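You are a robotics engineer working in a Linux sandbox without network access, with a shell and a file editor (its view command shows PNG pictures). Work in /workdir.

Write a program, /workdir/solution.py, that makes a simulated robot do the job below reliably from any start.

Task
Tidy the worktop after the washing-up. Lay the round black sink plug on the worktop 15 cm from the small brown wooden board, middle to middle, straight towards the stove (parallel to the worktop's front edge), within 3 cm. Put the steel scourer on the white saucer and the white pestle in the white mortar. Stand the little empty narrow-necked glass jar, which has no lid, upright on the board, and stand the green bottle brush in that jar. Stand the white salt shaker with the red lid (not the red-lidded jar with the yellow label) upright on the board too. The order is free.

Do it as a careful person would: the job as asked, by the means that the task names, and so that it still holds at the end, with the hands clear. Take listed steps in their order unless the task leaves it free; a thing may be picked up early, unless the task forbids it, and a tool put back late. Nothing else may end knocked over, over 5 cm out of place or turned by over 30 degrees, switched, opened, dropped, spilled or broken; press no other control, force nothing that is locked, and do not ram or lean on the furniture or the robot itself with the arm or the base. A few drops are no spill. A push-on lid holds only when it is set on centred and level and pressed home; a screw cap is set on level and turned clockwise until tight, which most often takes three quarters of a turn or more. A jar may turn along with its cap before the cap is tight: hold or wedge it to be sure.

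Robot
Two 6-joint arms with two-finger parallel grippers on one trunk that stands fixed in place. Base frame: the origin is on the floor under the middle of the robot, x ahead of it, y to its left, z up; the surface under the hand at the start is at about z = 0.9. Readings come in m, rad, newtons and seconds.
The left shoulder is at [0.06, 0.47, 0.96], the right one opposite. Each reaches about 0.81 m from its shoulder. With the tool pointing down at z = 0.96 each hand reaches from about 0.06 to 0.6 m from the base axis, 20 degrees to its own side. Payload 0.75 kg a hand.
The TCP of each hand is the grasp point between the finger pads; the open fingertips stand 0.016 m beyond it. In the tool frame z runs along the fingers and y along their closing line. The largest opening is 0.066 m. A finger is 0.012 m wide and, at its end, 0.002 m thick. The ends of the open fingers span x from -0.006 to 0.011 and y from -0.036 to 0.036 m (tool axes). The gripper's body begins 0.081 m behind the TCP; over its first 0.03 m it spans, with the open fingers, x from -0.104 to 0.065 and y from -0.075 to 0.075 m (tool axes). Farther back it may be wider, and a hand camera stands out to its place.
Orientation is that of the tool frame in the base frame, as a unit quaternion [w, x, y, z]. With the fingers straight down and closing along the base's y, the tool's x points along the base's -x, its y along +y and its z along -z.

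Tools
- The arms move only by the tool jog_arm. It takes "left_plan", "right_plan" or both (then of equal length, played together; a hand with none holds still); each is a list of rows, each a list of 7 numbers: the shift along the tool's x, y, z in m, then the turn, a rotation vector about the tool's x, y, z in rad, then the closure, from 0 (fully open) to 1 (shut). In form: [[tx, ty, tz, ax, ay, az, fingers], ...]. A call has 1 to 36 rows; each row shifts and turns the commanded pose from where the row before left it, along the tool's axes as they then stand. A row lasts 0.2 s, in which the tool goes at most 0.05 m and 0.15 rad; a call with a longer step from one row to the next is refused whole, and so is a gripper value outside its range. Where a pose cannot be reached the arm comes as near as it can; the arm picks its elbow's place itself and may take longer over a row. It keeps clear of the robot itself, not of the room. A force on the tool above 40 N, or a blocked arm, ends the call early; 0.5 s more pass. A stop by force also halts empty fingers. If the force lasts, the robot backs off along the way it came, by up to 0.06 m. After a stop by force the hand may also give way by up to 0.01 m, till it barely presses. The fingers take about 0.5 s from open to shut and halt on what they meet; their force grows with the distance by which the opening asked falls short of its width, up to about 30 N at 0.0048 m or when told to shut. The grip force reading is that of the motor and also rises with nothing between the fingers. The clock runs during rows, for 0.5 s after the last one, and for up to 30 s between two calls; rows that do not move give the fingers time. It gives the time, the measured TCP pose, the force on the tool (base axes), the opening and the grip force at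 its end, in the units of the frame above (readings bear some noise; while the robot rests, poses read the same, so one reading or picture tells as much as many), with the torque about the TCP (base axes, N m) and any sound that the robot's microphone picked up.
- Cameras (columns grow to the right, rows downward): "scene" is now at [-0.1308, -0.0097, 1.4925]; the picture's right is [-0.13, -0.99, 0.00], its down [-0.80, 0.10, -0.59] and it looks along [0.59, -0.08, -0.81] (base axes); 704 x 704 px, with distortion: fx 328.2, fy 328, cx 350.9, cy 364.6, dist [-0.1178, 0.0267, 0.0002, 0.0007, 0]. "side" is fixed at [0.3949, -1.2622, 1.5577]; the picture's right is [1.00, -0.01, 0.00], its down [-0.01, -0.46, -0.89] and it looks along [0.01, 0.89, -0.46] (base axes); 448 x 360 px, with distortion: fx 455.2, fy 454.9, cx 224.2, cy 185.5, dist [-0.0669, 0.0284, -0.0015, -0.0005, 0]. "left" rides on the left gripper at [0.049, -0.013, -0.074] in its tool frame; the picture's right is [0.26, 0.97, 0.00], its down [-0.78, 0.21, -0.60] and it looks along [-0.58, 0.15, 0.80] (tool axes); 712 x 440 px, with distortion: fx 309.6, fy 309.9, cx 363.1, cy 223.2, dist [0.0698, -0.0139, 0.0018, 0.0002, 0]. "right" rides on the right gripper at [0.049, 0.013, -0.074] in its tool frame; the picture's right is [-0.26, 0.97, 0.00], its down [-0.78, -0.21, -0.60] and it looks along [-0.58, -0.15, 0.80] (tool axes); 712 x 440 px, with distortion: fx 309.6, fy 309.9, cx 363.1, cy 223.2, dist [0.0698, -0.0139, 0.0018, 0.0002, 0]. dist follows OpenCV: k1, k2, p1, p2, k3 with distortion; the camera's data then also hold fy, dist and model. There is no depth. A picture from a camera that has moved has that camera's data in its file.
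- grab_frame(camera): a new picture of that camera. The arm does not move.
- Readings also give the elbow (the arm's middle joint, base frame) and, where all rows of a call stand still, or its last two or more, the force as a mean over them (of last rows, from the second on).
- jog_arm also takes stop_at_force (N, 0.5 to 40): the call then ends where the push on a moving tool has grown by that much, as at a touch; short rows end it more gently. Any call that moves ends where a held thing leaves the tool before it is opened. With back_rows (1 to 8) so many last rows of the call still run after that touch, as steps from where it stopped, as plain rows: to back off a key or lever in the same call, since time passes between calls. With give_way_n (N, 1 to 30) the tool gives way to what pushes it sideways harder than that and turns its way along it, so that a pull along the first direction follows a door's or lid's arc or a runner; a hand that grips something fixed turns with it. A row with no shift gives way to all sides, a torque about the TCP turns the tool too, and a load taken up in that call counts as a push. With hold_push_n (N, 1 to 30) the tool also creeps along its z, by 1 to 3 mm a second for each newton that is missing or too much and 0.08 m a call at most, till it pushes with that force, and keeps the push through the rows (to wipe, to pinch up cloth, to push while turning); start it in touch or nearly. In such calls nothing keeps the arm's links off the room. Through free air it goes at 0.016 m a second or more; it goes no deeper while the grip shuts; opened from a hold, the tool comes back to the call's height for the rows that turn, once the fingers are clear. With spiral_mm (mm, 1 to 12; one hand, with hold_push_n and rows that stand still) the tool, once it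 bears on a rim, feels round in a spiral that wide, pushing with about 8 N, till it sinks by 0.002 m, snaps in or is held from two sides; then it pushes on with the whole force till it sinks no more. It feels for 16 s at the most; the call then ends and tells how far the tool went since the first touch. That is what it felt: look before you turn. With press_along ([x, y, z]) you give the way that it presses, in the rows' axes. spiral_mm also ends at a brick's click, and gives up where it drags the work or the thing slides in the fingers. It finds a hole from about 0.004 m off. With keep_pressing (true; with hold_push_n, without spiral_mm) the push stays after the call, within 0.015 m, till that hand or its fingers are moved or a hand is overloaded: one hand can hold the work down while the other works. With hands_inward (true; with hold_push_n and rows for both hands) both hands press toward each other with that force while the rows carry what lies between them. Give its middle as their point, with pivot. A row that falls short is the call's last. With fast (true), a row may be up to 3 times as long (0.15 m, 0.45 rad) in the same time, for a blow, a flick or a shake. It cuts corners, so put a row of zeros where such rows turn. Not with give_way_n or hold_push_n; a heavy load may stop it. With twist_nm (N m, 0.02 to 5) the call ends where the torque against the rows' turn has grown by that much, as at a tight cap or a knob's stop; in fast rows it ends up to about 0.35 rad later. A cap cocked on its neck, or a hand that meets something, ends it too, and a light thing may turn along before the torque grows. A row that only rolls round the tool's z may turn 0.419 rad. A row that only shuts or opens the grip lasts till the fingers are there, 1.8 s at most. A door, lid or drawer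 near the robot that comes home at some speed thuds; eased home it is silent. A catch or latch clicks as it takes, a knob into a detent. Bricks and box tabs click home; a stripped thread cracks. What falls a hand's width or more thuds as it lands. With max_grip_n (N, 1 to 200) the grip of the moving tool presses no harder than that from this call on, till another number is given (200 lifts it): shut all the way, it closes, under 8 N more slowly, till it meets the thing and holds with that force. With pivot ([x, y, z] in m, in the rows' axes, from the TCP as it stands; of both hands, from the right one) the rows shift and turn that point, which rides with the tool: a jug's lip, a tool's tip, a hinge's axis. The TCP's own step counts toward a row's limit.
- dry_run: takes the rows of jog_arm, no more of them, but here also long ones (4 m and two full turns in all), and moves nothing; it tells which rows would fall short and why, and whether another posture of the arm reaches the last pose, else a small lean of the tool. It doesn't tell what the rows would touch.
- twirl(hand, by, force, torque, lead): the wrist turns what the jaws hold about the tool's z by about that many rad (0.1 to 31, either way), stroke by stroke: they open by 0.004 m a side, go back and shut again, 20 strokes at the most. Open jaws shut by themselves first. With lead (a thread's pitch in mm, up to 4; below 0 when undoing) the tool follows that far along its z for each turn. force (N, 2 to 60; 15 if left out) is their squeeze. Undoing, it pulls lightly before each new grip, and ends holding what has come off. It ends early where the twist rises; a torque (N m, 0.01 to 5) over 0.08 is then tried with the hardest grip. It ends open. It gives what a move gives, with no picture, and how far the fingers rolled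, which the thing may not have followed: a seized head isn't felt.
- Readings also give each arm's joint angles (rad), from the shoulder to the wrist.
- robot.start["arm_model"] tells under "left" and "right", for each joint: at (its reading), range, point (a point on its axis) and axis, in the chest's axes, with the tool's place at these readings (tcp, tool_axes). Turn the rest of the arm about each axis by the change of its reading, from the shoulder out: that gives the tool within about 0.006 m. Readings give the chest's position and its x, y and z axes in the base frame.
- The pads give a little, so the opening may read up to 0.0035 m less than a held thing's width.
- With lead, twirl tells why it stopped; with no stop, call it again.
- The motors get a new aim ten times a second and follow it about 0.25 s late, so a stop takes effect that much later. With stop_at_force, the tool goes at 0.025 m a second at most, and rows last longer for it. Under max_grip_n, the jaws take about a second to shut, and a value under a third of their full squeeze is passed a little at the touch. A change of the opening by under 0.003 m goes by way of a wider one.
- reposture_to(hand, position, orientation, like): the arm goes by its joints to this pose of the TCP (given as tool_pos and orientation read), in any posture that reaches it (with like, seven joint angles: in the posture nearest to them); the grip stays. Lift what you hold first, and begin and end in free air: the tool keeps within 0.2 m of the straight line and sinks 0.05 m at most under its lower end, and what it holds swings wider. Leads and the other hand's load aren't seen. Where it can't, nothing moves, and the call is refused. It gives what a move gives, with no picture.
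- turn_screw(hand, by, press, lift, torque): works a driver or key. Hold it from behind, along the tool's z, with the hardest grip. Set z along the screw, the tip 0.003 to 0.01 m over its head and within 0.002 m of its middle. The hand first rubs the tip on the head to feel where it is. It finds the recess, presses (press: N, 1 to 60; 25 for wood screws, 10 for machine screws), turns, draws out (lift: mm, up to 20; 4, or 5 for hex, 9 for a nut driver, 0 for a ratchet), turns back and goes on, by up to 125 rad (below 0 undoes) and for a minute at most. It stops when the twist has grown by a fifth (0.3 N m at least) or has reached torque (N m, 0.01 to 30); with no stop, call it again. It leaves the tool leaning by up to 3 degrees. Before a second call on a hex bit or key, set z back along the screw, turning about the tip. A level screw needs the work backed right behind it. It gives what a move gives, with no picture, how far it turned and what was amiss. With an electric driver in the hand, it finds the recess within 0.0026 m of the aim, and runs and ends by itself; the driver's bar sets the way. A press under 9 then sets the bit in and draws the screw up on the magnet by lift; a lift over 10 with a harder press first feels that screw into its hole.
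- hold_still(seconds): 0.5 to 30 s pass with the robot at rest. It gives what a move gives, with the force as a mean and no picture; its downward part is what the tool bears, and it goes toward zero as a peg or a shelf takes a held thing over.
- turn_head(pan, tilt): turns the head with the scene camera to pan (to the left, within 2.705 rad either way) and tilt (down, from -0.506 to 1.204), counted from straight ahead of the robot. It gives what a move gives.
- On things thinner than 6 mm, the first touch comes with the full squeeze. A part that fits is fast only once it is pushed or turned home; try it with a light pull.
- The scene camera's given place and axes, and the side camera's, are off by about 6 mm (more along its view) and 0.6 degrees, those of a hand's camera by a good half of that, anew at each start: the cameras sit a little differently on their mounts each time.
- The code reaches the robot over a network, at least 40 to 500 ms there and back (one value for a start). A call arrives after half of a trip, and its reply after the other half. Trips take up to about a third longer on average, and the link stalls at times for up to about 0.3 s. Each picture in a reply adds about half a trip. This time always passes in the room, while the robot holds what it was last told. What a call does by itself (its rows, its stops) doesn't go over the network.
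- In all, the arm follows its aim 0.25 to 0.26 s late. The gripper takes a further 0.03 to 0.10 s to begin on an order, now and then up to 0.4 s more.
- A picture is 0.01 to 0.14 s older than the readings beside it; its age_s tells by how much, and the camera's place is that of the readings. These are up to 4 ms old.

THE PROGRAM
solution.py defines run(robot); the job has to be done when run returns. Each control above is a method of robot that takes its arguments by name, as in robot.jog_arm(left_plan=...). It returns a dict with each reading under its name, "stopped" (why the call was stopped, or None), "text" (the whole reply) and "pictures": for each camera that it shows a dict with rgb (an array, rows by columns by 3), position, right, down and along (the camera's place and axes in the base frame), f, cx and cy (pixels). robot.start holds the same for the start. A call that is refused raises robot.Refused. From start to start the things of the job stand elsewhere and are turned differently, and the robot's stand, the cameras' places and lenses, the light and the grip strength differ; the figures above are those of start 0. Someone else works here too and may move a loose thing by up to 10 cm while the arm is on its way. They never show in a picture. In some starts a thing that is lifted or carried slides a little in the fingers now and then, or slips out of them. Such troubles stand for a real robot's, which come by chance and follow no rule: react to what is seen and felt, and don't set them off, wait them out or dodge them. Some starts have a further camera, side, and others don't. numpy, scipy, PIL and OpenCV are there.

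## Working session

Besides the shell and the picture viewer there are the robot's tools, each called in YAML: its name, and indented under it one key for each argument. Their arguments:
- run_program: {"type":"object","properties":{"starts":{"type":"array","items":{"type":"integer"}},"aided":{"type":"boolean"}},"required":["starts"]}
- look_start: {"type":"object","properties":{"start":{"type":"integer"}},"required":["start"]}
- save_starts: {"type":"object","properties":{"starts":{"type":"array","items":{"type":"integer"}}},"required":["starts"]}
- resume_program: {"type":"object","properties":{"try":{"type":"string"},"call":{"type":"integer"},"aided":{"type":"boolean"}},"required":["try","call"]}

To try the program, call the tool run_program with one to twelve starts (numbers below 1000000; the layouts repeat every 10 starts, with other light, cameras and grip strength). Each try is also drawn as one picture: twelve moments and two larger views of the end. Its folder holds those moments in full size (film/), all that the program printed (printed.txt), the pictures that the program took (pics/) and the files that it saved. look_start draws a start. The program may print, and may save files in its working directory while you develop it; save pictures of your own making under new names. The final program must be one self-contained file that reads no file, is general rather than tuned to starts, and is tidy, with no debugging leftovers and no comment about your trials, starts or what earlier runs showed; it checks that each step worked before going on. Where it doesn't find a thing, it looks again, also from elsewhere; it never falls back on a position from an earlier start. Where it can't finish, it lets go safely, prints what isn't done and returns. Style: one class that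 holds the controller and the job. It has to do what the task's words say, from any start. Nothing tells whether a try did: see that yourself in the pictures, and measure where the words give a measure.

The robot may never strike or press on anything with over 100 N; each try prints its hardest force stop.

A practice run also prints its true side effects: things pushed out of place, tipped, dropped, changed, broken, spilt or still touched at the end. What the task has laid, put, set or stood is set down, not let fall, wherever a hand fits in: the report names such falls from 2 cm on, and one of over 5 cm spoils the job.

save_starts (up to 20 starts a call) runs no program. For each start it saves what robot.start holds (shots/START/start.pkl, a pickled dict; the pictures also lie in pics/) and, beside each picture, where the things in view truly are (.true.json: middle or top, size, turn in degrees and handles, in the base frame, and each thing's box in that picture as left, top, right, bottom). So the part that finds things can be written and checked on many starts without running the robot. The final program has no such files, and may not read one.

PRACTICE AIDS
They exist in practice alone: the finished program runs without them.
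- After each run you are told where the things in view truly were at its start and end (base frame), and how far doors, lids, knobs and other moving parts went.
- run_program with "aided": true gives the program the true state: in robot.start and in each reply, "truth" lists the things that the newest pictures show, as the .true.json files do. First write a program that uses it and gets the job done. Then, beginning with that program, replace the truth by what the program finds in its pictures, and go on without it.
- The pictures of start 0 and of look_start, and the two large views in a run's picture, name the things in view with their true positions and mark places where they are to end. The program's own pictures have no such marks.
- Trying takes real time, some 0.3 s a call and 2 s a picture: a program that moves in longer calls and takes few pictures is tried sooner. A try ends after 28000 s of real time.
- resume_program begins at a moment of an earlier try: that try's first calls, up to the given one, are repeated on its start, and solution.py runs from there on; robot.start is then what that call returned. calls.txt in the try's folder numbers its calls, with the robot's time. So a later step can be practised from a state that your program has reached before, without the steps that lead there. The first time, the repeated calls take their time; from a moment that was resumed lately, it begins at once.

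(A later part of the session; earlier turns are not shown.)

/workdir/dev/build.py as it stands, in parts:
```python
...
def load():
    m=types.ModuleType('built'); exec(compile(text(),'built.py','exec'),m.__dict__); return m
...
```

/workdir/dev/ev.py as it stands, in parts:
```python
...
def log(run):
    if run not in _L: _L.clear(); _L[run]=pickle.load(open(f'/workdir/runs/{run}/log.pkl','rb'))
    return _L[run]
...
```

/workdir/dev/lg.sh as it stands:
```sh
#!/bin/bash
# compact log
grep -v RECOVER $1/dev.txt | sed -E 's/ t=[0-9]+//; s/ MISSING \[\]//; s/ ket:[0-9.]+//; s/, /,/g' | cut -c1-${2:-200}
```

```bash
cd /workdir; python3 dev/sm.py runs/013_start{1001,1004,3006,3008} | cut -c1-175 | grep -v "no clear\|let fall"
```

```text
runs/013_start1001
  20 scourer l t0.30 c0.0 |.95[8,6,0] |.90[7,5,0] |.79[3,7,0] <5,-2,16 #12> n14,20 w54/10 PUT c0.0 n15,27 z20/11[9,4,-5] z20/10
  80 plug r t0.40 c0.1 |.83[2,5,0] |.74[2,5,0] |.64[2,4,2] <1,-1,14 #20> w11/1 PUT c0.0 n14,18 z12/0[5,4,2] z12/0
  122 pestle l t0.80 c0.0 |.74[9,7,-1] |.61[9,6,-2] |.60[7,6,2] <-2,-1,-9 #28> w16/1 PUT c0.1 n16,14 z75/3[9,6,1] z54/58
  165 shaker l t0.90 c0.1 |.51[8,8,0] |.53[9,7,0] |.40[8,7,0] <1,0,-6 #36> w43/1 PUT c0.0
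      181 t=249 FAULT drop shaker [455.7, -57.9, 950.8]
  199 jar l t0.80 c0.1 |.65[13,8,0] |.66[12,8,1] |.49[13,7,1] <-1,0,-5 #45> w40/1 PUT c0.0
      213 t=292 FAULT drop jar [634.9, 104.6, 911.4]
  237 brush r t1.85 c1.4 |.45[6,3,-3] |.45[6,1,-3] |.46[6,-7,-3] <-8,-1,26 #54> n7,30 w8/88 PUT c1.3
      263 t=368 FAULT drop brush [269.9, -236.1, 945.6]
  267 brush r t1.85 c0.3 |.37[6,2,-3] |.42[9,-3,-3] |.48[4,4,-3] <9,-1,24 #59> n6,25 w8/89 PUT c1.6 s s s s n13,15 z112/2[9,4,-2] z112/2
  346 pestle l t1.00 c0.9
      349 t=521 SETBACK the pestle has been moved |.00[-77,74,-45] <10,55,118 #76>
  353 pestle l t1.00 c0.4 |.75[-73,74,-45] |.70[-74,73,-43] |.63[-65,73,-46] <6,-9,16 #80>
      363 t=550 SETBACK the left arm was stopped: stopped in row 1 (left hand): the force on the tool passed its limit at 40 N (the readings are from after the stop); the comm
  367 pestle l t1.00 c1.1 |.74[-69,75,-46] |.70[-78,73,-43] |.64[-86,74,-36] <-5,-15,2 #84>
      381 t=584 SETBACK the fingers missed the pestle
runs/013_start1004
  20 scourer l t0.30 c0.0 |.86[1,-1,0] |.86[3,0,0] |.71[7,-5,0] <-5,0,18 #12> n8,16 w58/14 PUT c0.0
      43 t=82 FAULT drop scourer [449.7, 79.6, 937.6]
  47 scourer l t0.30 c0.0 |.89[1,1,0] |.88[3,2,0] |.63[2,6,0] <2,2,10 #17> n15,17 w53/10 PUT c0.1 n16,23 z20/10[6,0,-1] z20/10
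  107 plug r t0.50 c0.2 |.71[-2,7,-1] |.73[0,4,0] |.51[0,1,3] <1,-2,12 #25> w10/3 PUT c0.0 n13,21 z12/1[-3,1,3] z12/0
  147 pestle l t0.80 c0.0 |.80[-2,7,0] |.62[-3,10,2] |.66[-2,10,4] <-2,0,-6 #33> w16/1 PUT c0.1
      162 t=219 FAULT drop pestle [591.6, 123.7, 958.8]
  166 jar r t0.70 c0.1 |.29[-3,8,0] |.31[-6,5,3] |.29[-5,2,3] <0,-3,-6 #38> w39/0 PUT c0.0 n13,22 z33/91[-13,-2,42] z33/91
  206 shaker r t0.90 c0.3 |.40[-9,7,1] |.45[-8,6,2] |.33[-8,6,-1] <3,-1,-3 #46> w43/0 PUT c0.2
      226 t=307 SETBACK the right arm was stopped: stopped in row 3 (right hand): the force on the tool passed its limit at 40 N (the readings are from after the stop); the co
  254 plug r t0.30 c0.0 |.74[-8,14,-1] |.76[-7,10,-2] |.72[-6,7,-1] <1,-2,14 #55> w11/3 PUT c0.0 n13,24 z12/1[-6,6,1] z12/0
  295 jar r t1.00 c4.6
  297 jar r t1.00 c4.7
  299 jar r t1.00 c4.7
  301 jar r t1.00 c4.8
  303 jar r t1.00 c4.8
  313 pestle l t1.00 c0.6 |.72[-336,419,-4] |.72[-335,432,0] |.65[-335,431,-3] <-2,0,12 #71>
      325 t=458 SETBACK the left arm was stopped: stopped in row 1 (left hand): the force on the tool passed its limit at 43 N (the readings are from after the stop); the comm
  329 pestle l t1.10 c0.4 |.75[-337,429,-3] |.70[-336,436,-4] |.60[-335,421,-3] <15,0,15 #75>
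      343 t=484 SETBACK the fingers missed the pestle
runs/013_start3006
  20 scourer l t0.30 c0.0 |.92[0,-7,0] |.91[2,-9,0] |.76[4,-8,0] <0,3,18 #12> n8,19 w53/11 PUT c0.0
      49 t=92 SETBACK the saucer has been moved PUT c0.2 n11,23 z20/11[8,-3,0] z20/10
  73 plug r t0.70 c0.5 |.75[-3,-7,-1] |.71[-3,-8,-1] |.47[-4,-9,1] <0,0,14 #22> w10/0 PUT c0.1 n14,20 z12/1[-6,-10,2] z12/0
  115 pestle l t0.80 c0.0 |.64[-3,-4,1] |.57[-3,-3,2] |.59[-8,0,4] <4,-2,-10 #30> w16/1 PUT c0.1 n19,12 z75/3[-5,3,2] z74/0
  166 shaker l t0.90 c0.1 |.57[-10,-3,1] |.60[-9,-3,0] |.43[-9,-3,-1] <1,0,-4 #38> w42/2 PUT c0.0
      181 t=269 FAULT drop shaker [589.9, 68.3, 927.9]
  185 shaker l t1.00 c1.5 |.64[-7,-3,-1] |.66[-8,-2,1] |.54[-7,-1,1] <-2,-4,-1 #43> w42/89 PUT c0.3 n10,11 z69/2[-8,-6,6] z68/0
  220 jar r t0.60 c1.0 |.40[-3,-2,1] |.38[-4,-4,3] |.28[-3,-5,0] <1,-1,-2 #51> w40/1 PUT c0.1
      236 t=360 FAULT drop jar [549.1, -128.4, 906.3]
  261 brush r t1.85 c1.6 |.53[-7,-8,-3] |.50[-7,-3,-3] |.49[-6,-7,-3] <-5,-5,27 #60> n5,29 w8/89 PUT c1.3
      284 t=429 FAULT drop brush [234.3, -169.2, 1000.6]
      285 t=431 SOUND ['heard: thud']
  288 brush r t1.65 c0.2 |.52[-6,-5,-2] |.54[-4,-7,-2] |.56[-1,-10,-2] <-5,-2,27 #65> n5,25 w7/88 PUT c0.9 s s s s s s s n13,13 z112/2[2,-3,0] z112/5
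runs/013_start3008
  20 scourer l t0.30 c0.0 |.87[2,-10,0] |.79[7,-7,0] |.68[5,-9,1] <-2,1,18 #12> n7,16 w59/11 PUT c0.0 n13,23 z19/11[7,-12,3] z19/14
  69 plug r t0.40 c0.4 |.80[-4,-5,0] |.78[-3,-6,1] |.66[-3,-6,2] <0,0,17 #20> w10/1 PUT c0.0 n14,23 z12/1[-3,-4,0] z12/0
  109 pestle l t0.80 c0.0 |.77[-14,-7,2] |.62[-13,-9,2] |.65[-14,-8,4] <-1,-1,-5 #28> w15/2 PUT c0.1 n11,14 z74/0[-10,-6,4] z54/58
  145 shaker l t0.90 c0.2 |.59[3,-5,1] |.66[4,-6,1] |.48[4,-6,2] <-7,-1,-10 #36> w43/0 PUT c0.1
      163 t=277 FAULT drop shaker [439.6, -58.4, 948.4]
      181 t=308 SETBACK the left arm did not arrive
  183 jar l t0.90 c0.5 |.37[3,-6,0] |.37[7,-12,1] |.47[3,-6,1] <4,-1,-10 #45> w40/0 PUT c0.3
      199 t=337 FAULT drop jar [532.7, -38.5, 902.0]
  226 brush r t1.85 c1.6 |.45[-9,-1,-3] |.44[-9,1,-3] |.41[-9,-1,-3] <-2,-1,25 #54> n4,27 w8/88 PUT c1.3
      246 t=416 FAULT drop brush [236.5, -223.9, 1082.3]
  250 brush r t1.55 c0.5 |.44[-3,2,-3] |.47[-4,0,-3] |.58[-6,-3,-3] <3,1,24 #59> n9,23 w8/90 PUT c0.9 s s s s n14,14 z112/2[2,-10,-3] z112/7
```

```bash
cd /workdir; dev/lg.sh runs/013_start1004 230 | awk '$1>=160 && $1<=228' | grep -v examine; python3 dev/ev.py 2 n 013_start1004:38,39,40,41
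```

```text
161 #34   picked width 0.016 truth [0.467,-0.074,0.988] 1 err [-3,9,4]
161 PUT pestle True cost 0.1 [659.9,230.4,912.0]
162 FAULT drop pestle [591.6,123.7,958.8]
164 SETBACK let fall for practice
166 #35 stock 1 boa:0.95[-3,11] spi:0.71 sau:0.76[-2,6] mor:0.71[-5,4] bru:0.88[-4,13] sha:0.56[-8,8] jar:0.38[-6,8] sco*:0.45[-15,2] plu*:0.93[-6,12] pes:0.73[-2,7]
166 PICK jar right tilt 0.70 cost 0.1 [591.6,-115.8,900.0]
181 #39   picked width 0.0389 truth [0.599,-0.127,0.964] 0 err [-7,4,3]
181 PUT jar True cost 0.0 [366.5,-157.6,912.0]
199    steps [0.6,0.8,0.9,0.9,2.9,1.0,2.0,-0.2,0.1,0.1,-0.1,0.1,0.5,-0.4] F [-3,-4,-5,-6,-7,-7,-9,-9,-13,-15,-16,-19,-20,-22,-5]
200 #41   touch width 0.0342 truth [0.382,-0.153,0.933] 91 err [-13,-2,42]
204 #42   placed width 0.0661 truth [0.383,-0.154,0.933] 91 err 
206 #43 stock 1 boa:0.70[15,12] spi:0.70 sau:0.77[-3,7] mor:0.71[-5,4] bru:0.89[-4,13] sha:0.53[-8,9] sco*:0.44[-15,2] plu*:0.94[-6,12] pes:0.76[-2,8] jar:0.55[-4,10]
206 PICK shaker right tilt 0.90 cost 0.3 [672.5,-94.4,900.0]
225 #47   picked width 0.043 truth [0.682,-0.104,0.975] 0 err [-9,7,0]
225 PUT shaker True cost 0.2 [452.6,-189.2,912.0]
226 STOP jog_arm stopped in row 3 (right hand): the force on the tool passed its limit at 40 N (the readings are from after the stop); the commanded pose is now the measured one
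226 SETBACK the right arm was stopped: stopped in row 3 (right hand): the force on the tool passed its limit at 40 N (the readings are from after the stop); the commanded pose is now the measured one
227 #48 stock 1 boa:0.91[-3,10] spi:0.70 sau:0.75[-3,7] mor:0.71[-5,4] bru:0.91[-4,12] sco*:0.45[-15,3] plu:0.90[-6,12] pes:0.75[-2,7] jar:0.56[-4,10] MISSING ['shaker']
227 PUT shaker True cost 1.3 [436.1,-186.6,912.0]
```

View /workdir/tmp/s.png

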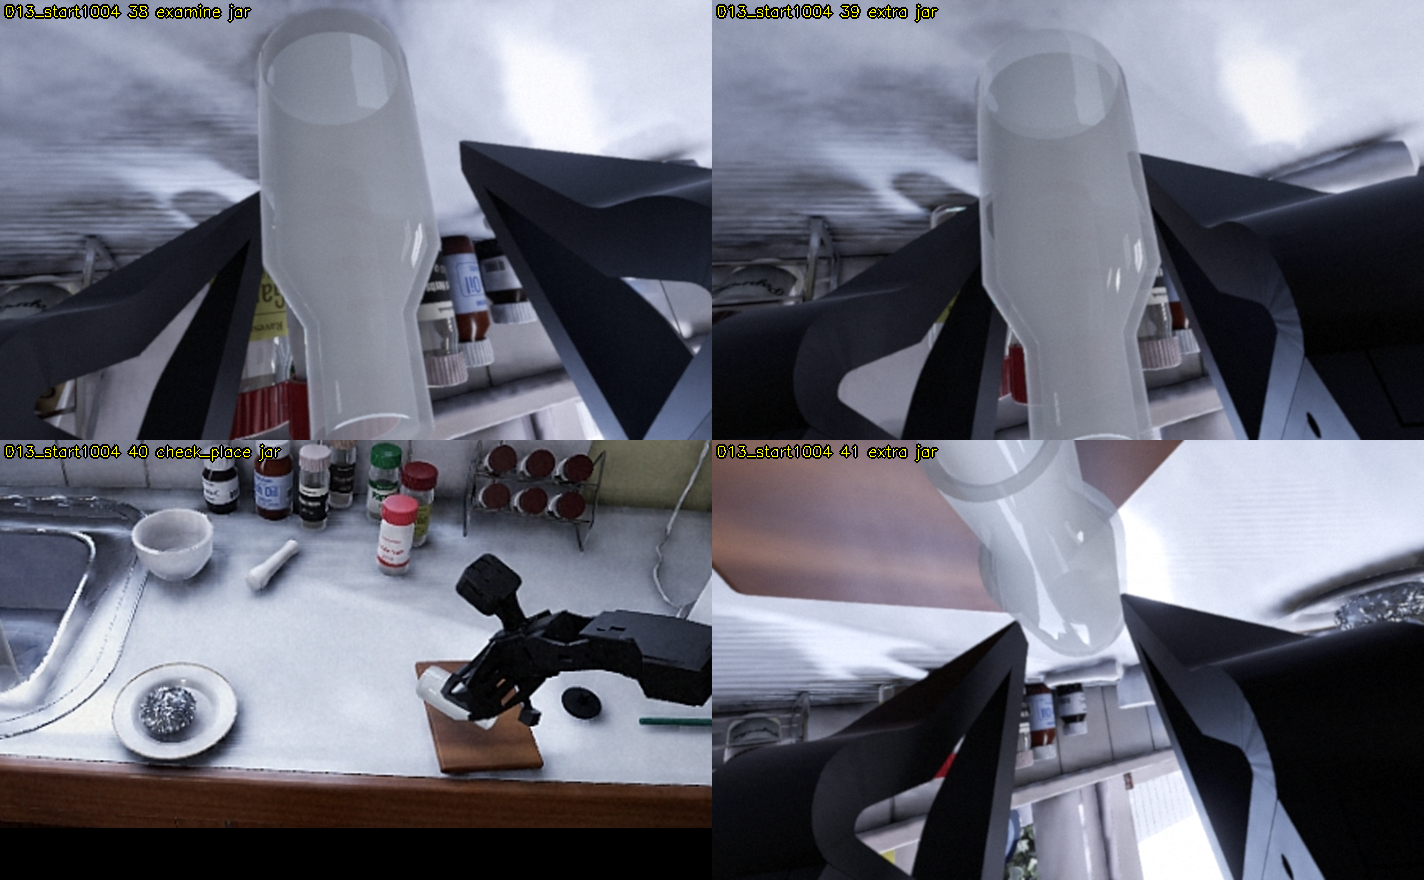

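```bash
cd /workdir/dev; cat > t34.py <<'E'
from ev import *
L=log('013_start1004')
for i in (39,40,41): print(i,L[i][3]['small wooden board']['centre'],L[i][3]['bottle brush jar']['centre'],L[i][3]['bottle brush jar']['tilt'])
for i in (39,40,47,48):
    h=L[i][4]['hands']['right']; print(i,((h.aim[0]-L[i][2]['right_tool_pos'])*1000).round(),(h.offset*1000).round(),L[i][2]['right_force'],L[i][2]['right_tool_pos'])
D=[]
for f in sorted(glob.glob('/workdir/runs/01[1-3]*/log.pkl')):
    L=pickle.load(open(f,'rb')); prev=''
    for i,e in enumerate(L[1:],1):
        c=e[1]['camera']; tag=e[0].split()[0]
        first=(tag=='examine' and prev!='examine') or (tag in('calibrate','survey') and c!='scene'); 
        kind='arrive' if first else 'picked' if tag=='extra' and prev=='examine' else 'place' if tag=='check_place' else None; prev=tag
        if not kind: continue
        for s,h in e[4]['hands'].items():
            if s==c or (kind=='place' and h.load):
                p=np.array(e[2][s+'_tool_pos']); d=h.aim[0]-p; r=p-h.shoulder; b=np.arctan2(r[1],r[0])
                D.append((kind,np.hypot(*r[:2]),d[2]*1000,(d[0]*np.cos(b)+d[1]*np.sin(b))*1000,f[14:27],e[0].split()[-1]))
for k in('arrive','picked','place'):
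    A=np.array([d[1:4] for d in D if d[0]==k])
    for lo,hi in((0,.3),(.3,.4),(.4,.5),(.5,.6),(.6,.65),(.65,.7),(.7,.9)):
        m=(A[:,0]>=lo)&(A[:,0]<hi)
        if m.sum(): print(k,lo,m.sum(),'z',np.percentile(A[m,1],[0,10,50,90,100]).round(),'radial',np.percentile(A[m,2],[0,50,100]).round())
E
python3 t34.py
```

```text
39 [0.413, -0.184, 0.906] [0.599, -0.127, 0.964] 0
40 [0.393, -0.188, 0.906] [0.377, -0.158, 0.945] 85
41 [0.395, -0.185, 0.906] [0.382, -0.153, 0.933] 91
39 [ 1.  1. 30.] [15. -6. -2.] [14.5, 9.2, -4.0] [0.61, -0.1278, 0.9549]
40 [-3.  1. 10.] [15. -6. -2.] [13.5, 12.4, -1.5] [0.3823, -0.161, 0.9742]
47 [ 0.  3. 17.] [ 14. -13.   0.] [14.1, 7.0, -2.2] [0.6888, -0.1097, 0.9705]
48 [0. 0. 0.] [ 14. -13.   0.] [-29.4, -17.8, -5.4] [0.6863, -0.1135, 0.9679]
arrive 0 77 z [-7. -4.  2.  5.  7.] radial [-3. -1.  3.]
arrive 0.3 56 z [-9. -7. -3.  1.  2.] radial [-1.  3.  9.]
arrive 0.4 94 z [-7. -2. -1.  3.  8.] radial [-1.  4.  8.]
arrive 0.5 93 z [-6. -2. -0.  5. 12.] radial [-0.  3. 13.]
arrive 0.6 37 z [-9. -2.  1.  7. 12.] radial [-0.  3.  7.]
arrive 0.65 9 z [-11.  -4.  -0.   1.   2.] radial [-2.  2.  5.]
picked 0 15 z [ 5.  7.  8.  9. 10.] radial [1. 3. 5.]
picked 0.3 13 z [ 6.  9. 13. 14. 16.] radial [0. 2. 6.]
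picked 0.4 16 z [10. 11. 14. 18. 19.] radial [-1.  3.  4.]
picked 0.5 42 z [-0. 15. 20. 24. 26.] radial [-3.  1. 11.]
picked 0.6 37 z [-2.  1. 25. 30. 39.] radial [-3.  1.  3.]
picked 0.65 26 z [-1.  2. 23. 34. 40.] radial [-2.  1.  4.]
picked 0.7 20 z [ 4.  9. 23. 37. 45.] radial [-2.  0.  2.]
place 0.3 34 z [-6.  3.  5.  8. 10.] radial [-4. -1.  4.]
place 0.4 51 z [-7. -1.  8. 12. 18.] radial [-4. -1.  4.]
place 0.5 37 z [-5. -1. 17. 25. 29.] radial [-5. -2.  4.]
place 0.6 24 z [-6. -0.  5. 20. 21.] radial [-3.  1.  4.]
place 0.65 14 z [-27. -15.   3.  31.  40.] radial [-5.  0.  4.]
place 0.7 2 z [2. 2. 2. 2. 2.] radial [3. 3. 4.]
```

```bash
cd /workdir; dev/lg.sh runs/013_start1001 230 | grep "stock" | grep -o "^[0-9]* #[0-9]* stock [0-9]\|pes[^ ]*\|mor[^ ]*" | tr '\n' ' '; echo; dev/lg.sh runs/013_start1004 230 | grep "stock" | grep -o "^[0-9]* #[0-9]* stock [0-9]\|pes[^ ]*" | tr '\n' ' '; python3 dev/ev.py 2 o 013_start1001:33,75,76 013_start1004:69
```

```text
4 #1 stock 1 mor:0.68[8,11] pes:0.59[11,11] 14 #7 stock 1 mor:0.69[6,9] pes:0.60[9,10] 20 #9 stock 3 mor:0.69[6,9] pes:0.51[6,9] 80 #17 stock 1 mor:0.69[6,9] pes:0.59[9,10] 122 #25 stock 1 mor:0.69[6,9] pes:0.61[9,10] 165 #33 stock 1 mor:0.61[6,9] pes*:0.63[-7,-31] 184 #38 stock 1 mor:0.61[6,9] pes*:0.63[-7,-31] 199 #42 stock 1 mor:0.61[6,10] pes*:0.64[-7,-31] 216 #47 stock 1 mor:0.61[6,10] pes:0.39[76,-246] 237 #51 stock 1 mor:0.63[6,9] pes:0.25[76,-246] 267 #56 stock 1 mor:0.63[6,10] pes:0.26[76,-246] 338 #72 stock 1 mor:0.64[6,9] pes:0.25[76,-246] 339 #73 stock 1 mor:0.64[6,9] pes:0.63[-88,135] 346 #75 stock 3 mor:0.64[6,9] pes:0.47[-88,135] 353 #77 stock 1 mor:0.63[6,9] pes:0.55[-64,68] 367 #81 stock 1 mor:0.63[6,10] pes:0.54[-62,69] 385 #85 stock 1 mor:0.62[6,9] pes:0.53[-72,62] 
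4 #1 stock 1 pes:0.56[-24,-3] 14 #7 stock 1 pes:0.53[-4,8] 20 #9 stock 3 pes:0.45[-5,9] 47 #14 stock 1 pes:0.54[-4,8] 107 #22 stock 1 pes:0.52[-4,8] 147 #30 stock 1 pes:0.50[-5,8] 166 #35 stock 1 pes:0.73[-2,7] 206 #43 stock 1 pes:0.76[-2,8] 227 #48 stock 1 pes:0.75[-2,7] 254 #52 stock 1 pes:0.74[-2,7] 295 #60 stock 1 pes:0.74[-2,7] 297 #61 stock 1 pes:0.74[-2,7] 299 #62 stock 1 pes:0.75[-2,7] 301 #63 stock 1 pes:0.75[-2,7] 303 #64 stock 1 pes:0.75[-2,7] 305 #65 stock 1 pes:0.76[-2,7] 306 #66 stock 1 pes:0.75[-2,7] 313 #68 stock 3 pes:0.45[-337,416] 329 #72 stock 1 pes:0.58[-338,419] 347 #76 stock 1 pes:0.57[-339,419] 348 #77 stock 1 pes:0.59[-339,413] 354 #79 stock 3 pes:0.44[-337,419] 355 #80 stock 1 pes:0.59[-338,420] 361 #82 stock 3 pes:0.44[-337,414] 
```

View /workdir/tmp/s.png

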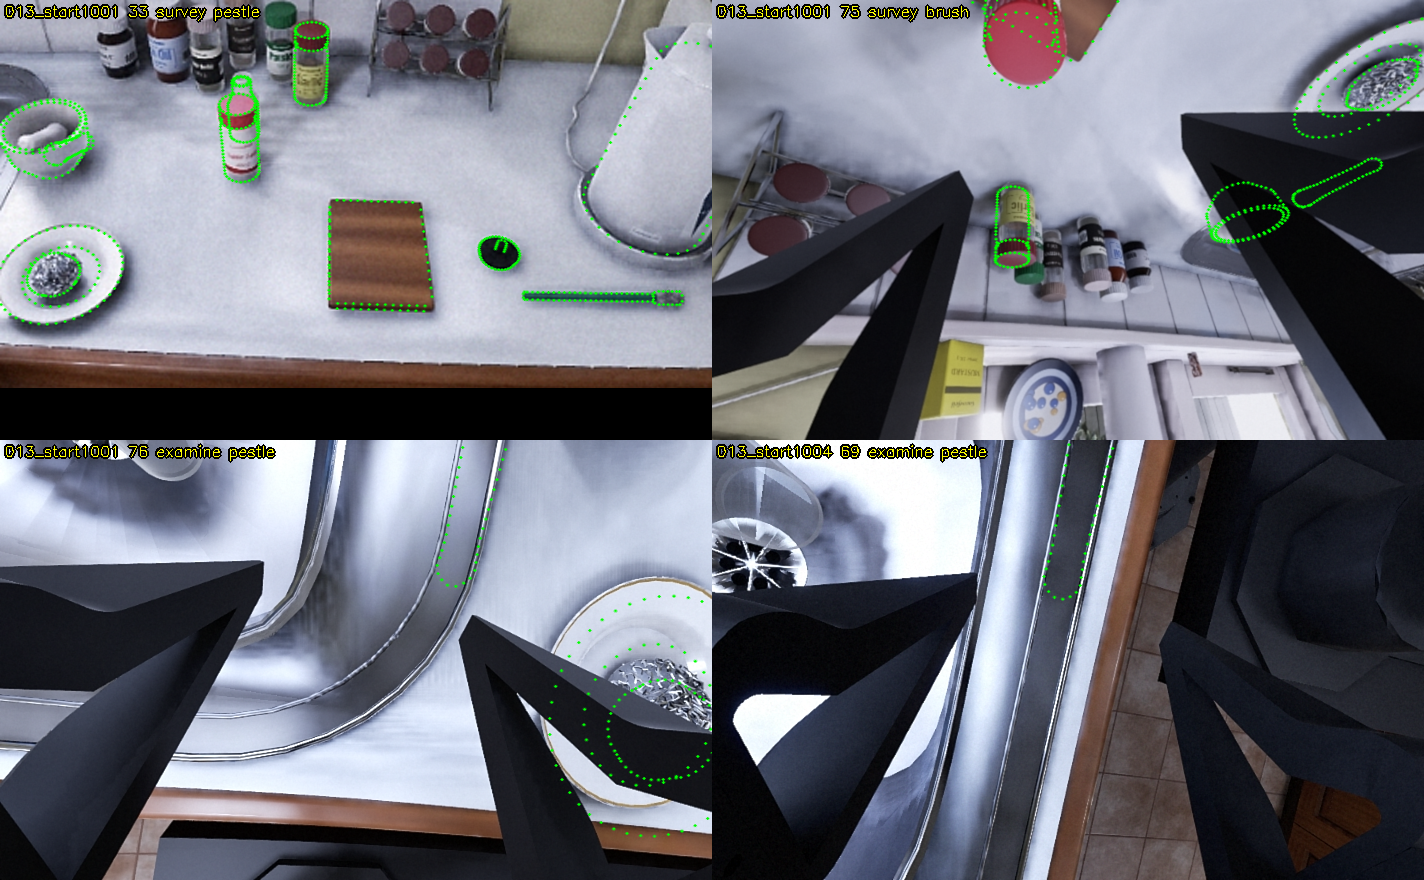

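```bash
cd /workdir; python3 dev/sm.py runs/013_start{2003,2009,2000} | cut -c1-175 | grep -v "no clear\|let fall"; dev/lg.sh runs/013_start2003 230 | grep "stock" | grep -o "^[0-9]* #[0-9]* stock [0-9]\|bru[^ ]*\|boa[^ ]*" | tr '\n' ' '
```

```text
runs/013_start2003
  20 scourer l t0.40 c0.3 |.91[2,3,0] |.87[1,2,0] |.65[7,-1,0] <-7,1,20 #12> n10,23 w57/10 PUT c0.0 n16,22 z20/10[10,1,-4] z20/10
      75 t=103 FAULT belief of plug [13.4, 44.7, 0.0]
  75 plug l t0.50 c0.2 |.77[18,17,-1] |.83[18,17,1] |.70[16,17,1] <2,-1,14 #20> w10/3 PUT c0.0 n11,16 z12/1[15,15,2] z12/0
      115 t=148 FAULT belief of board [-7.7, 79.4, 0.0]
  115 plug r t0.50 c0.2 |.79[3,2,0] |.82[0,3,1] |.64[-1,3,2] <1,2,12 #28> w10/2 PUT c0.0
      135 t=171 SETBACK the board has been moved PUT c0.3 n17,14 z13/2[-2,2,0] z12/0
      165 t=202 FAULT belief of pestle [38.6, 4.6, 0.0]
  165 pestle l t0.80 c0.0 |.58[24,8,0] |.72[25,7,0] |.61[22,8,0] <3,-1,-7 #38> w17/2 PUT c0.1 n12,13 z75/3[23,7,-1] z74/0
      206 t=249 FAULT belief of jar [-25.8, 35.1, 0.0]
  206 jar l t0.80 c0.1 |.61[-7,11,1] |.58[-7,12,0] |.41[1,8,4] <-8,1,-1 #46> w37/2 PUT c0.0 n16,14 z58/0[-3,6,4] z58/0
  251 shaker l t1.00 c1.4 |.61[8,2,-1] |.51[10,0,0] |.41[11,1,0] <1,2,-5 #54> w42/2 PUT c1.5 n17,11 z69/2[6,5,0] z68/0
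      293 t=349 FAULT belief of brush [-57.2, -0.1, 0.0]
  293 brush r t1.65 c0.0
      296 t=357 SETBACK the brush has been moved |.00[9,-103,-3] <-96,63,122 #60>
  300 brush r t1.85 c1.9 |.53[9,-6,-3] |.51[6,-8,-3] |.51[5,-6,-3] <3,-1,24 #64> n5,25 w8/88 PUT c1.4 s s s s s s s n4,35 z142/7[8,-7,-56] z59/66
  379 jar r t1.00 c3.4 |.40[5,0,1] |.40[3,1,2] |.37[1,1,3] <-2,0,-3 #86> w40/92 PUT c0.2 n12,4 z59/2[-9,11,8] z58/0
  439 plug r t0.40 c0.1 |.80[6,1,0] |.80[3,2,1] |.67[2,3,2] <0,2,14 #100> w10/1 PUT c0.1 n12,18 z12/0[1,2,1] z12/0
runs/013_start2009

      20 t=48 FAULT belief of scourer [-22.1, -45.6, 0.0]
  20 scourer l t0.30 c0.0 |.87[2,-2,0] |.84[4,-3,0] |.72[8,-8,0] <-6,0,18 #12> n8,20 w56/9 PUT c0.0 n13,23 z20/9[12,-9,0] z21/1
      72 t=117 FAULT belief of plug [-6.3, -37.0, 0.0]
  72 plug r t0.30 c0.1 |.64[-2,-18,-2] |.61[-4,-19,1] |.50[-5,-19,3] <-2,1,11 #20> w11/1 PUT c0.0 n13,25 z12/1[-7,-19,4] z12/0
      113 t=171 FAULT belief of board [43.0, 21.2, 0.0]
  113 plug r t0.30 c0.0 |.63[0,-7,1] |.61[-1,-6,1] |.56[-1,-5,1] <-2,1,16 #28> w11/3 PUT c0.0
      133 t=196 SETBACK the board has been moved PUT c0.1 n14,23 z12/1[-4,-7,1] z12/0
      160 t=227 FAULT belief of pestle [-34.5, -49.5, 0.0]
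  160 pestle l t0.80 c0.0
      163 t=234 SETBACK the pestle has been moved |.00[1,5,0] <6,67,89 #36>
      167 t=241 FAULT belief of mortar [-46.1, 47.7, 0.0]
  167 pestle l t0.80 c0.0 |.75[3,-5,0] |.72[3,-3,4] |.62[2,-2,5] <0,1,-7 #40> w12/15 PUT c0.4
      186 t=268 SETBACK the mortar has been moved PUT c0.9 n7,22 z72/19[11,-4,26] z54/57
      206 t=295 FAULT belief of shaker [-74.7, 14.2, 0.0]
  206 shaker l t0.90 c0.1
      209 t=302 SETBACK the shaker has been moved |.00[2,1,0] <-43,35,150 #48>
  213 shaker l t0.90 c0.3 |.60[1,-6,1] |.65[1,-5,1] |.54[1,-5,3] <-2,-1,-6 #52> w42/1 PUT c0.0
      230 t=337 SETBACK the left arm did not arrive PUT c0.4 n12,17 z70/32[-2,1,23] z24/90
  256 plug r t0.30 c0.2 |.65[2,-4,0] |.62[1,-3,1] |.60[1,-3,2] <0,1,15 #61> w11/2 PUT c0.7 n12,22 z12/1[-2,-5,3] z12/0
  296 shaker l t1.00 c0.2 |.62[-1,-8,1] |.68[0,-7,-1] |.53[0,-6,-1] <-1,0,1 #69> w44/88 PUT c0.3
      311 t=455 SETBACK the left arm did not arrive PUT c0.3 n17,8 z68/1[5,1,7] z68/0
  342 jar r t0.70 c0.1 |.40[3,-5,1] |.35[3,-5,1] |.31[2,-4,1] <3,0,-5 #78> w40/1 PUT c0.0 n12,18 z58/0[2,-3,-1] z58/0
  383 brush r t1.85 c1.7 |.46[0,-7,-3] |.42[-1,-6,-3] |.42[-3,-15,-3] <-8,-2,26 #86> n6,29 w8/88 PUT c1.3 s s s s n14,14 z112/3[5,-6,-5] z112/8
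runs/013_start2000

      20 t=44 FAULT belief of scourer [57.0, -14.3, 0.0]
  20 scourer l t0.70 c0.4 |.50[2,0,0] |.67[-5,2,0] |.51[-5,4,0] <3,1,20 #12> n14,28 w52/10 PUT c0.0 n17,19 z20/8[16,-13,-4] z20/10
      82 t=122 FAULT belief of plug [53.7, 41.8, 0.0]
  82 plug r t0.40 c0.1
      85 t=129 SETBACK the plug is not where it was |nf[60,40,0] <0,2,111 #18>
  89 plug r t0.30 c0.0 |.84[4,1,0] |.83[3,1,1] |.64[2,1,2] <0,2,12 #22> w11/1 PUT c0.3 n11,23 z12/0[4,-7,1] z12/0
      129 t=186 FAULT belief of pestle [55.7, 0.8, 0.0]
  129 pestle r t0.90 c5.0 |.28[39,6,1] |.26[45,9,4] |.30[38,-4,-6] <13,0,-14 #30> w9/6 PUT(relay) c0.0 n18,12 z62/9[13,20,4] z14/92
      177 t=248 FAULT belief of mortar [-23.1, 25.6, 0.0]
  177 pestle r t1.00 c0.2 |.81[6,1,-4] |.81[4,0,-5] |.79[2,0,-4] <-3,2,5 #37> w18/93 PUT(relay) c0.0 n12,12 z63/2[-2,3,1] z62/0
  219 pestle l t0.80 c0.0 |.80[-4,-5,-1] |.62[-4,-4,1] |.61[-10,1,2] <7,-2,-10 #44> w17/1 PUT c0.1 n19,13 z75/4[-8,0,2] z54/58
      269 t=375 FAULT belief of shaker [62.5, 56.8, 0.0]
  269 shaker r t1.10 c1.0 |.27[36,47,2] |.27[31,44,9]
      280 t=391 SETBACK the shaker is not where it was |nf[31,44,9] <0,1,-4 #52>
      284 t=400 FAULT belief of board [-48.6, 2.3, 0.0]
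  284 shaker r t0.80 c0.1 |.48[6,0,-2] |.54[6,2,-2] |.51[4,2,-2] <2,1,-6 #56> w43/1 PUT c0.2 n15,14 z68/0[2,1,-2] z68/0
4 #1 stock 1 boa:1.03[12,4] bru:1.02[9,2] 14 #7 stock 1 boa:1.03[7,3] bru:1.02[4,1] 20 #9 stock 3 boa:1.03[7,3] bru:1.02[4,1] 75 #17 stock 1 boa:1.02[7,3] bru:1.02[4,1] 115 #25 stock 1 boa:1.02[7,3] bru:1.02[4,1] 136 #31 stock 1 boa:1.01[7,3] bru:1.02[4,1] 165 #35 stock 1 boa:1.02[7,3] bru:1.02[4,1] 206 #43 stock 1 boa:1.03[7,3] bru:1.02[4,1] 251 #51 stock 1 boa:0.81[6,3] bru:1.02[4,1] 293 #59 stock 1 boa:0.87[7,3] bru:1.02[4,1] 300 #61 stock 1 boa:0.86[7,3] bru:0.88[3,-1] 379 #83 stock 1 boa:0.74[7,2] bru:0.41[19,-3] 421 #91 stock 1 boa:0.40[-23,0] brush'] 427 #93 stock 3 boa:0.57[8,-1] brush'] 433 #95 stock 5 boa:0.54[7,3] brush'] 439 #97 stock 7 boa:0.54[7,3] brush'] 478 #105 stock 1 boa:0.57[7,3] brush'] 485 #107 stock 3 boa:0.57[7,3] brush'] 491 #109 stock 5 boa:0.57[7,3] brush'] 497 #111 stock 7 boa:0.57[7,3] brush'] 
```

```bash
cd /workdir; dev/lg.sh runs/013_start2003 230 | awk '$1>=318 && $1<=379' | grep -v stock; python3 dev/ev.py 2 o 013_start2003:77,78,79,80,81 013_start2000:58
```

```text
319    steps [1.1,0.1,-0.1,0.0,0.0,-0.1] F [5,1,-4,-13,-20,-25,0]
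324 #65   picked width 0.0078 truth [0.386,-0.189,0.931] 88 err [7,-1,6]
324 PUT brush True cost 1.4 [419.1,82.6,917.0]
333 #68  sight tip-mouth [54.0,-16.1,20.1] axis [-0.123  0.071  0.99 ] mid-jar [42.4,-9.3,206.2] true [34.0,-4.0,210.0] 2
338 #70  sight tip-mouth [-17.0,11.6,22.1] axis [ 0.114 -0.075  0.991] mid-jar [-6.2,4.6,208.2] true [-8.0,6.0,216.0] 7
341 #72  sight tip-mouth [6.0,-6.0,24.1] axis [-0.047  0.038  0.998] mid-jar [1.5,-2.4,211.0] true [-3.0,2.0,212.0] 1
346 #74  sight tip-mouth [-0.2,-0.1,30.5] axis [-0.056  0.028  0.998] mid-jar [-5.6,2.6,217.3] true [-12.0,8.0,218.0] 1
351 #76  sight tip-mouth [0.3,1.7,19.9] axis [-0.06   0.017  0.998] mid-jar [-5.4,3.4,206.7] true [-10.0,8.0,208.0] 2
353 #78  sight tip-mouth [-0.6,2.4,19.8] axis [-0.056  0.015  0.998] mid-jar [-5.9,3.8,206.7] true [-10.0,8.0,208.0] 2
358 #80  sight tip-mouth [-1.8,-0.2,5.8] axis [-0.044  0.017  0.999] mid-jar [-5.9,1.4,192.7] true [-9.0,5.0,193.0] 1
369    steps [4.4,3.2,3.6,3.0,55.0] F [-32,-35,-35,-35,-34,-14]
370 #81   touch width 0.0078 truth [0.413,0.09,1.042] 7 err [8,-7,-56]
374 #82   placed width 0.0493 truth [0.371,0.006,0.959] 66 err 
379 PICK jar right tilt 1.00 cost 3.4 [418.2,90.3,933.5]
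```

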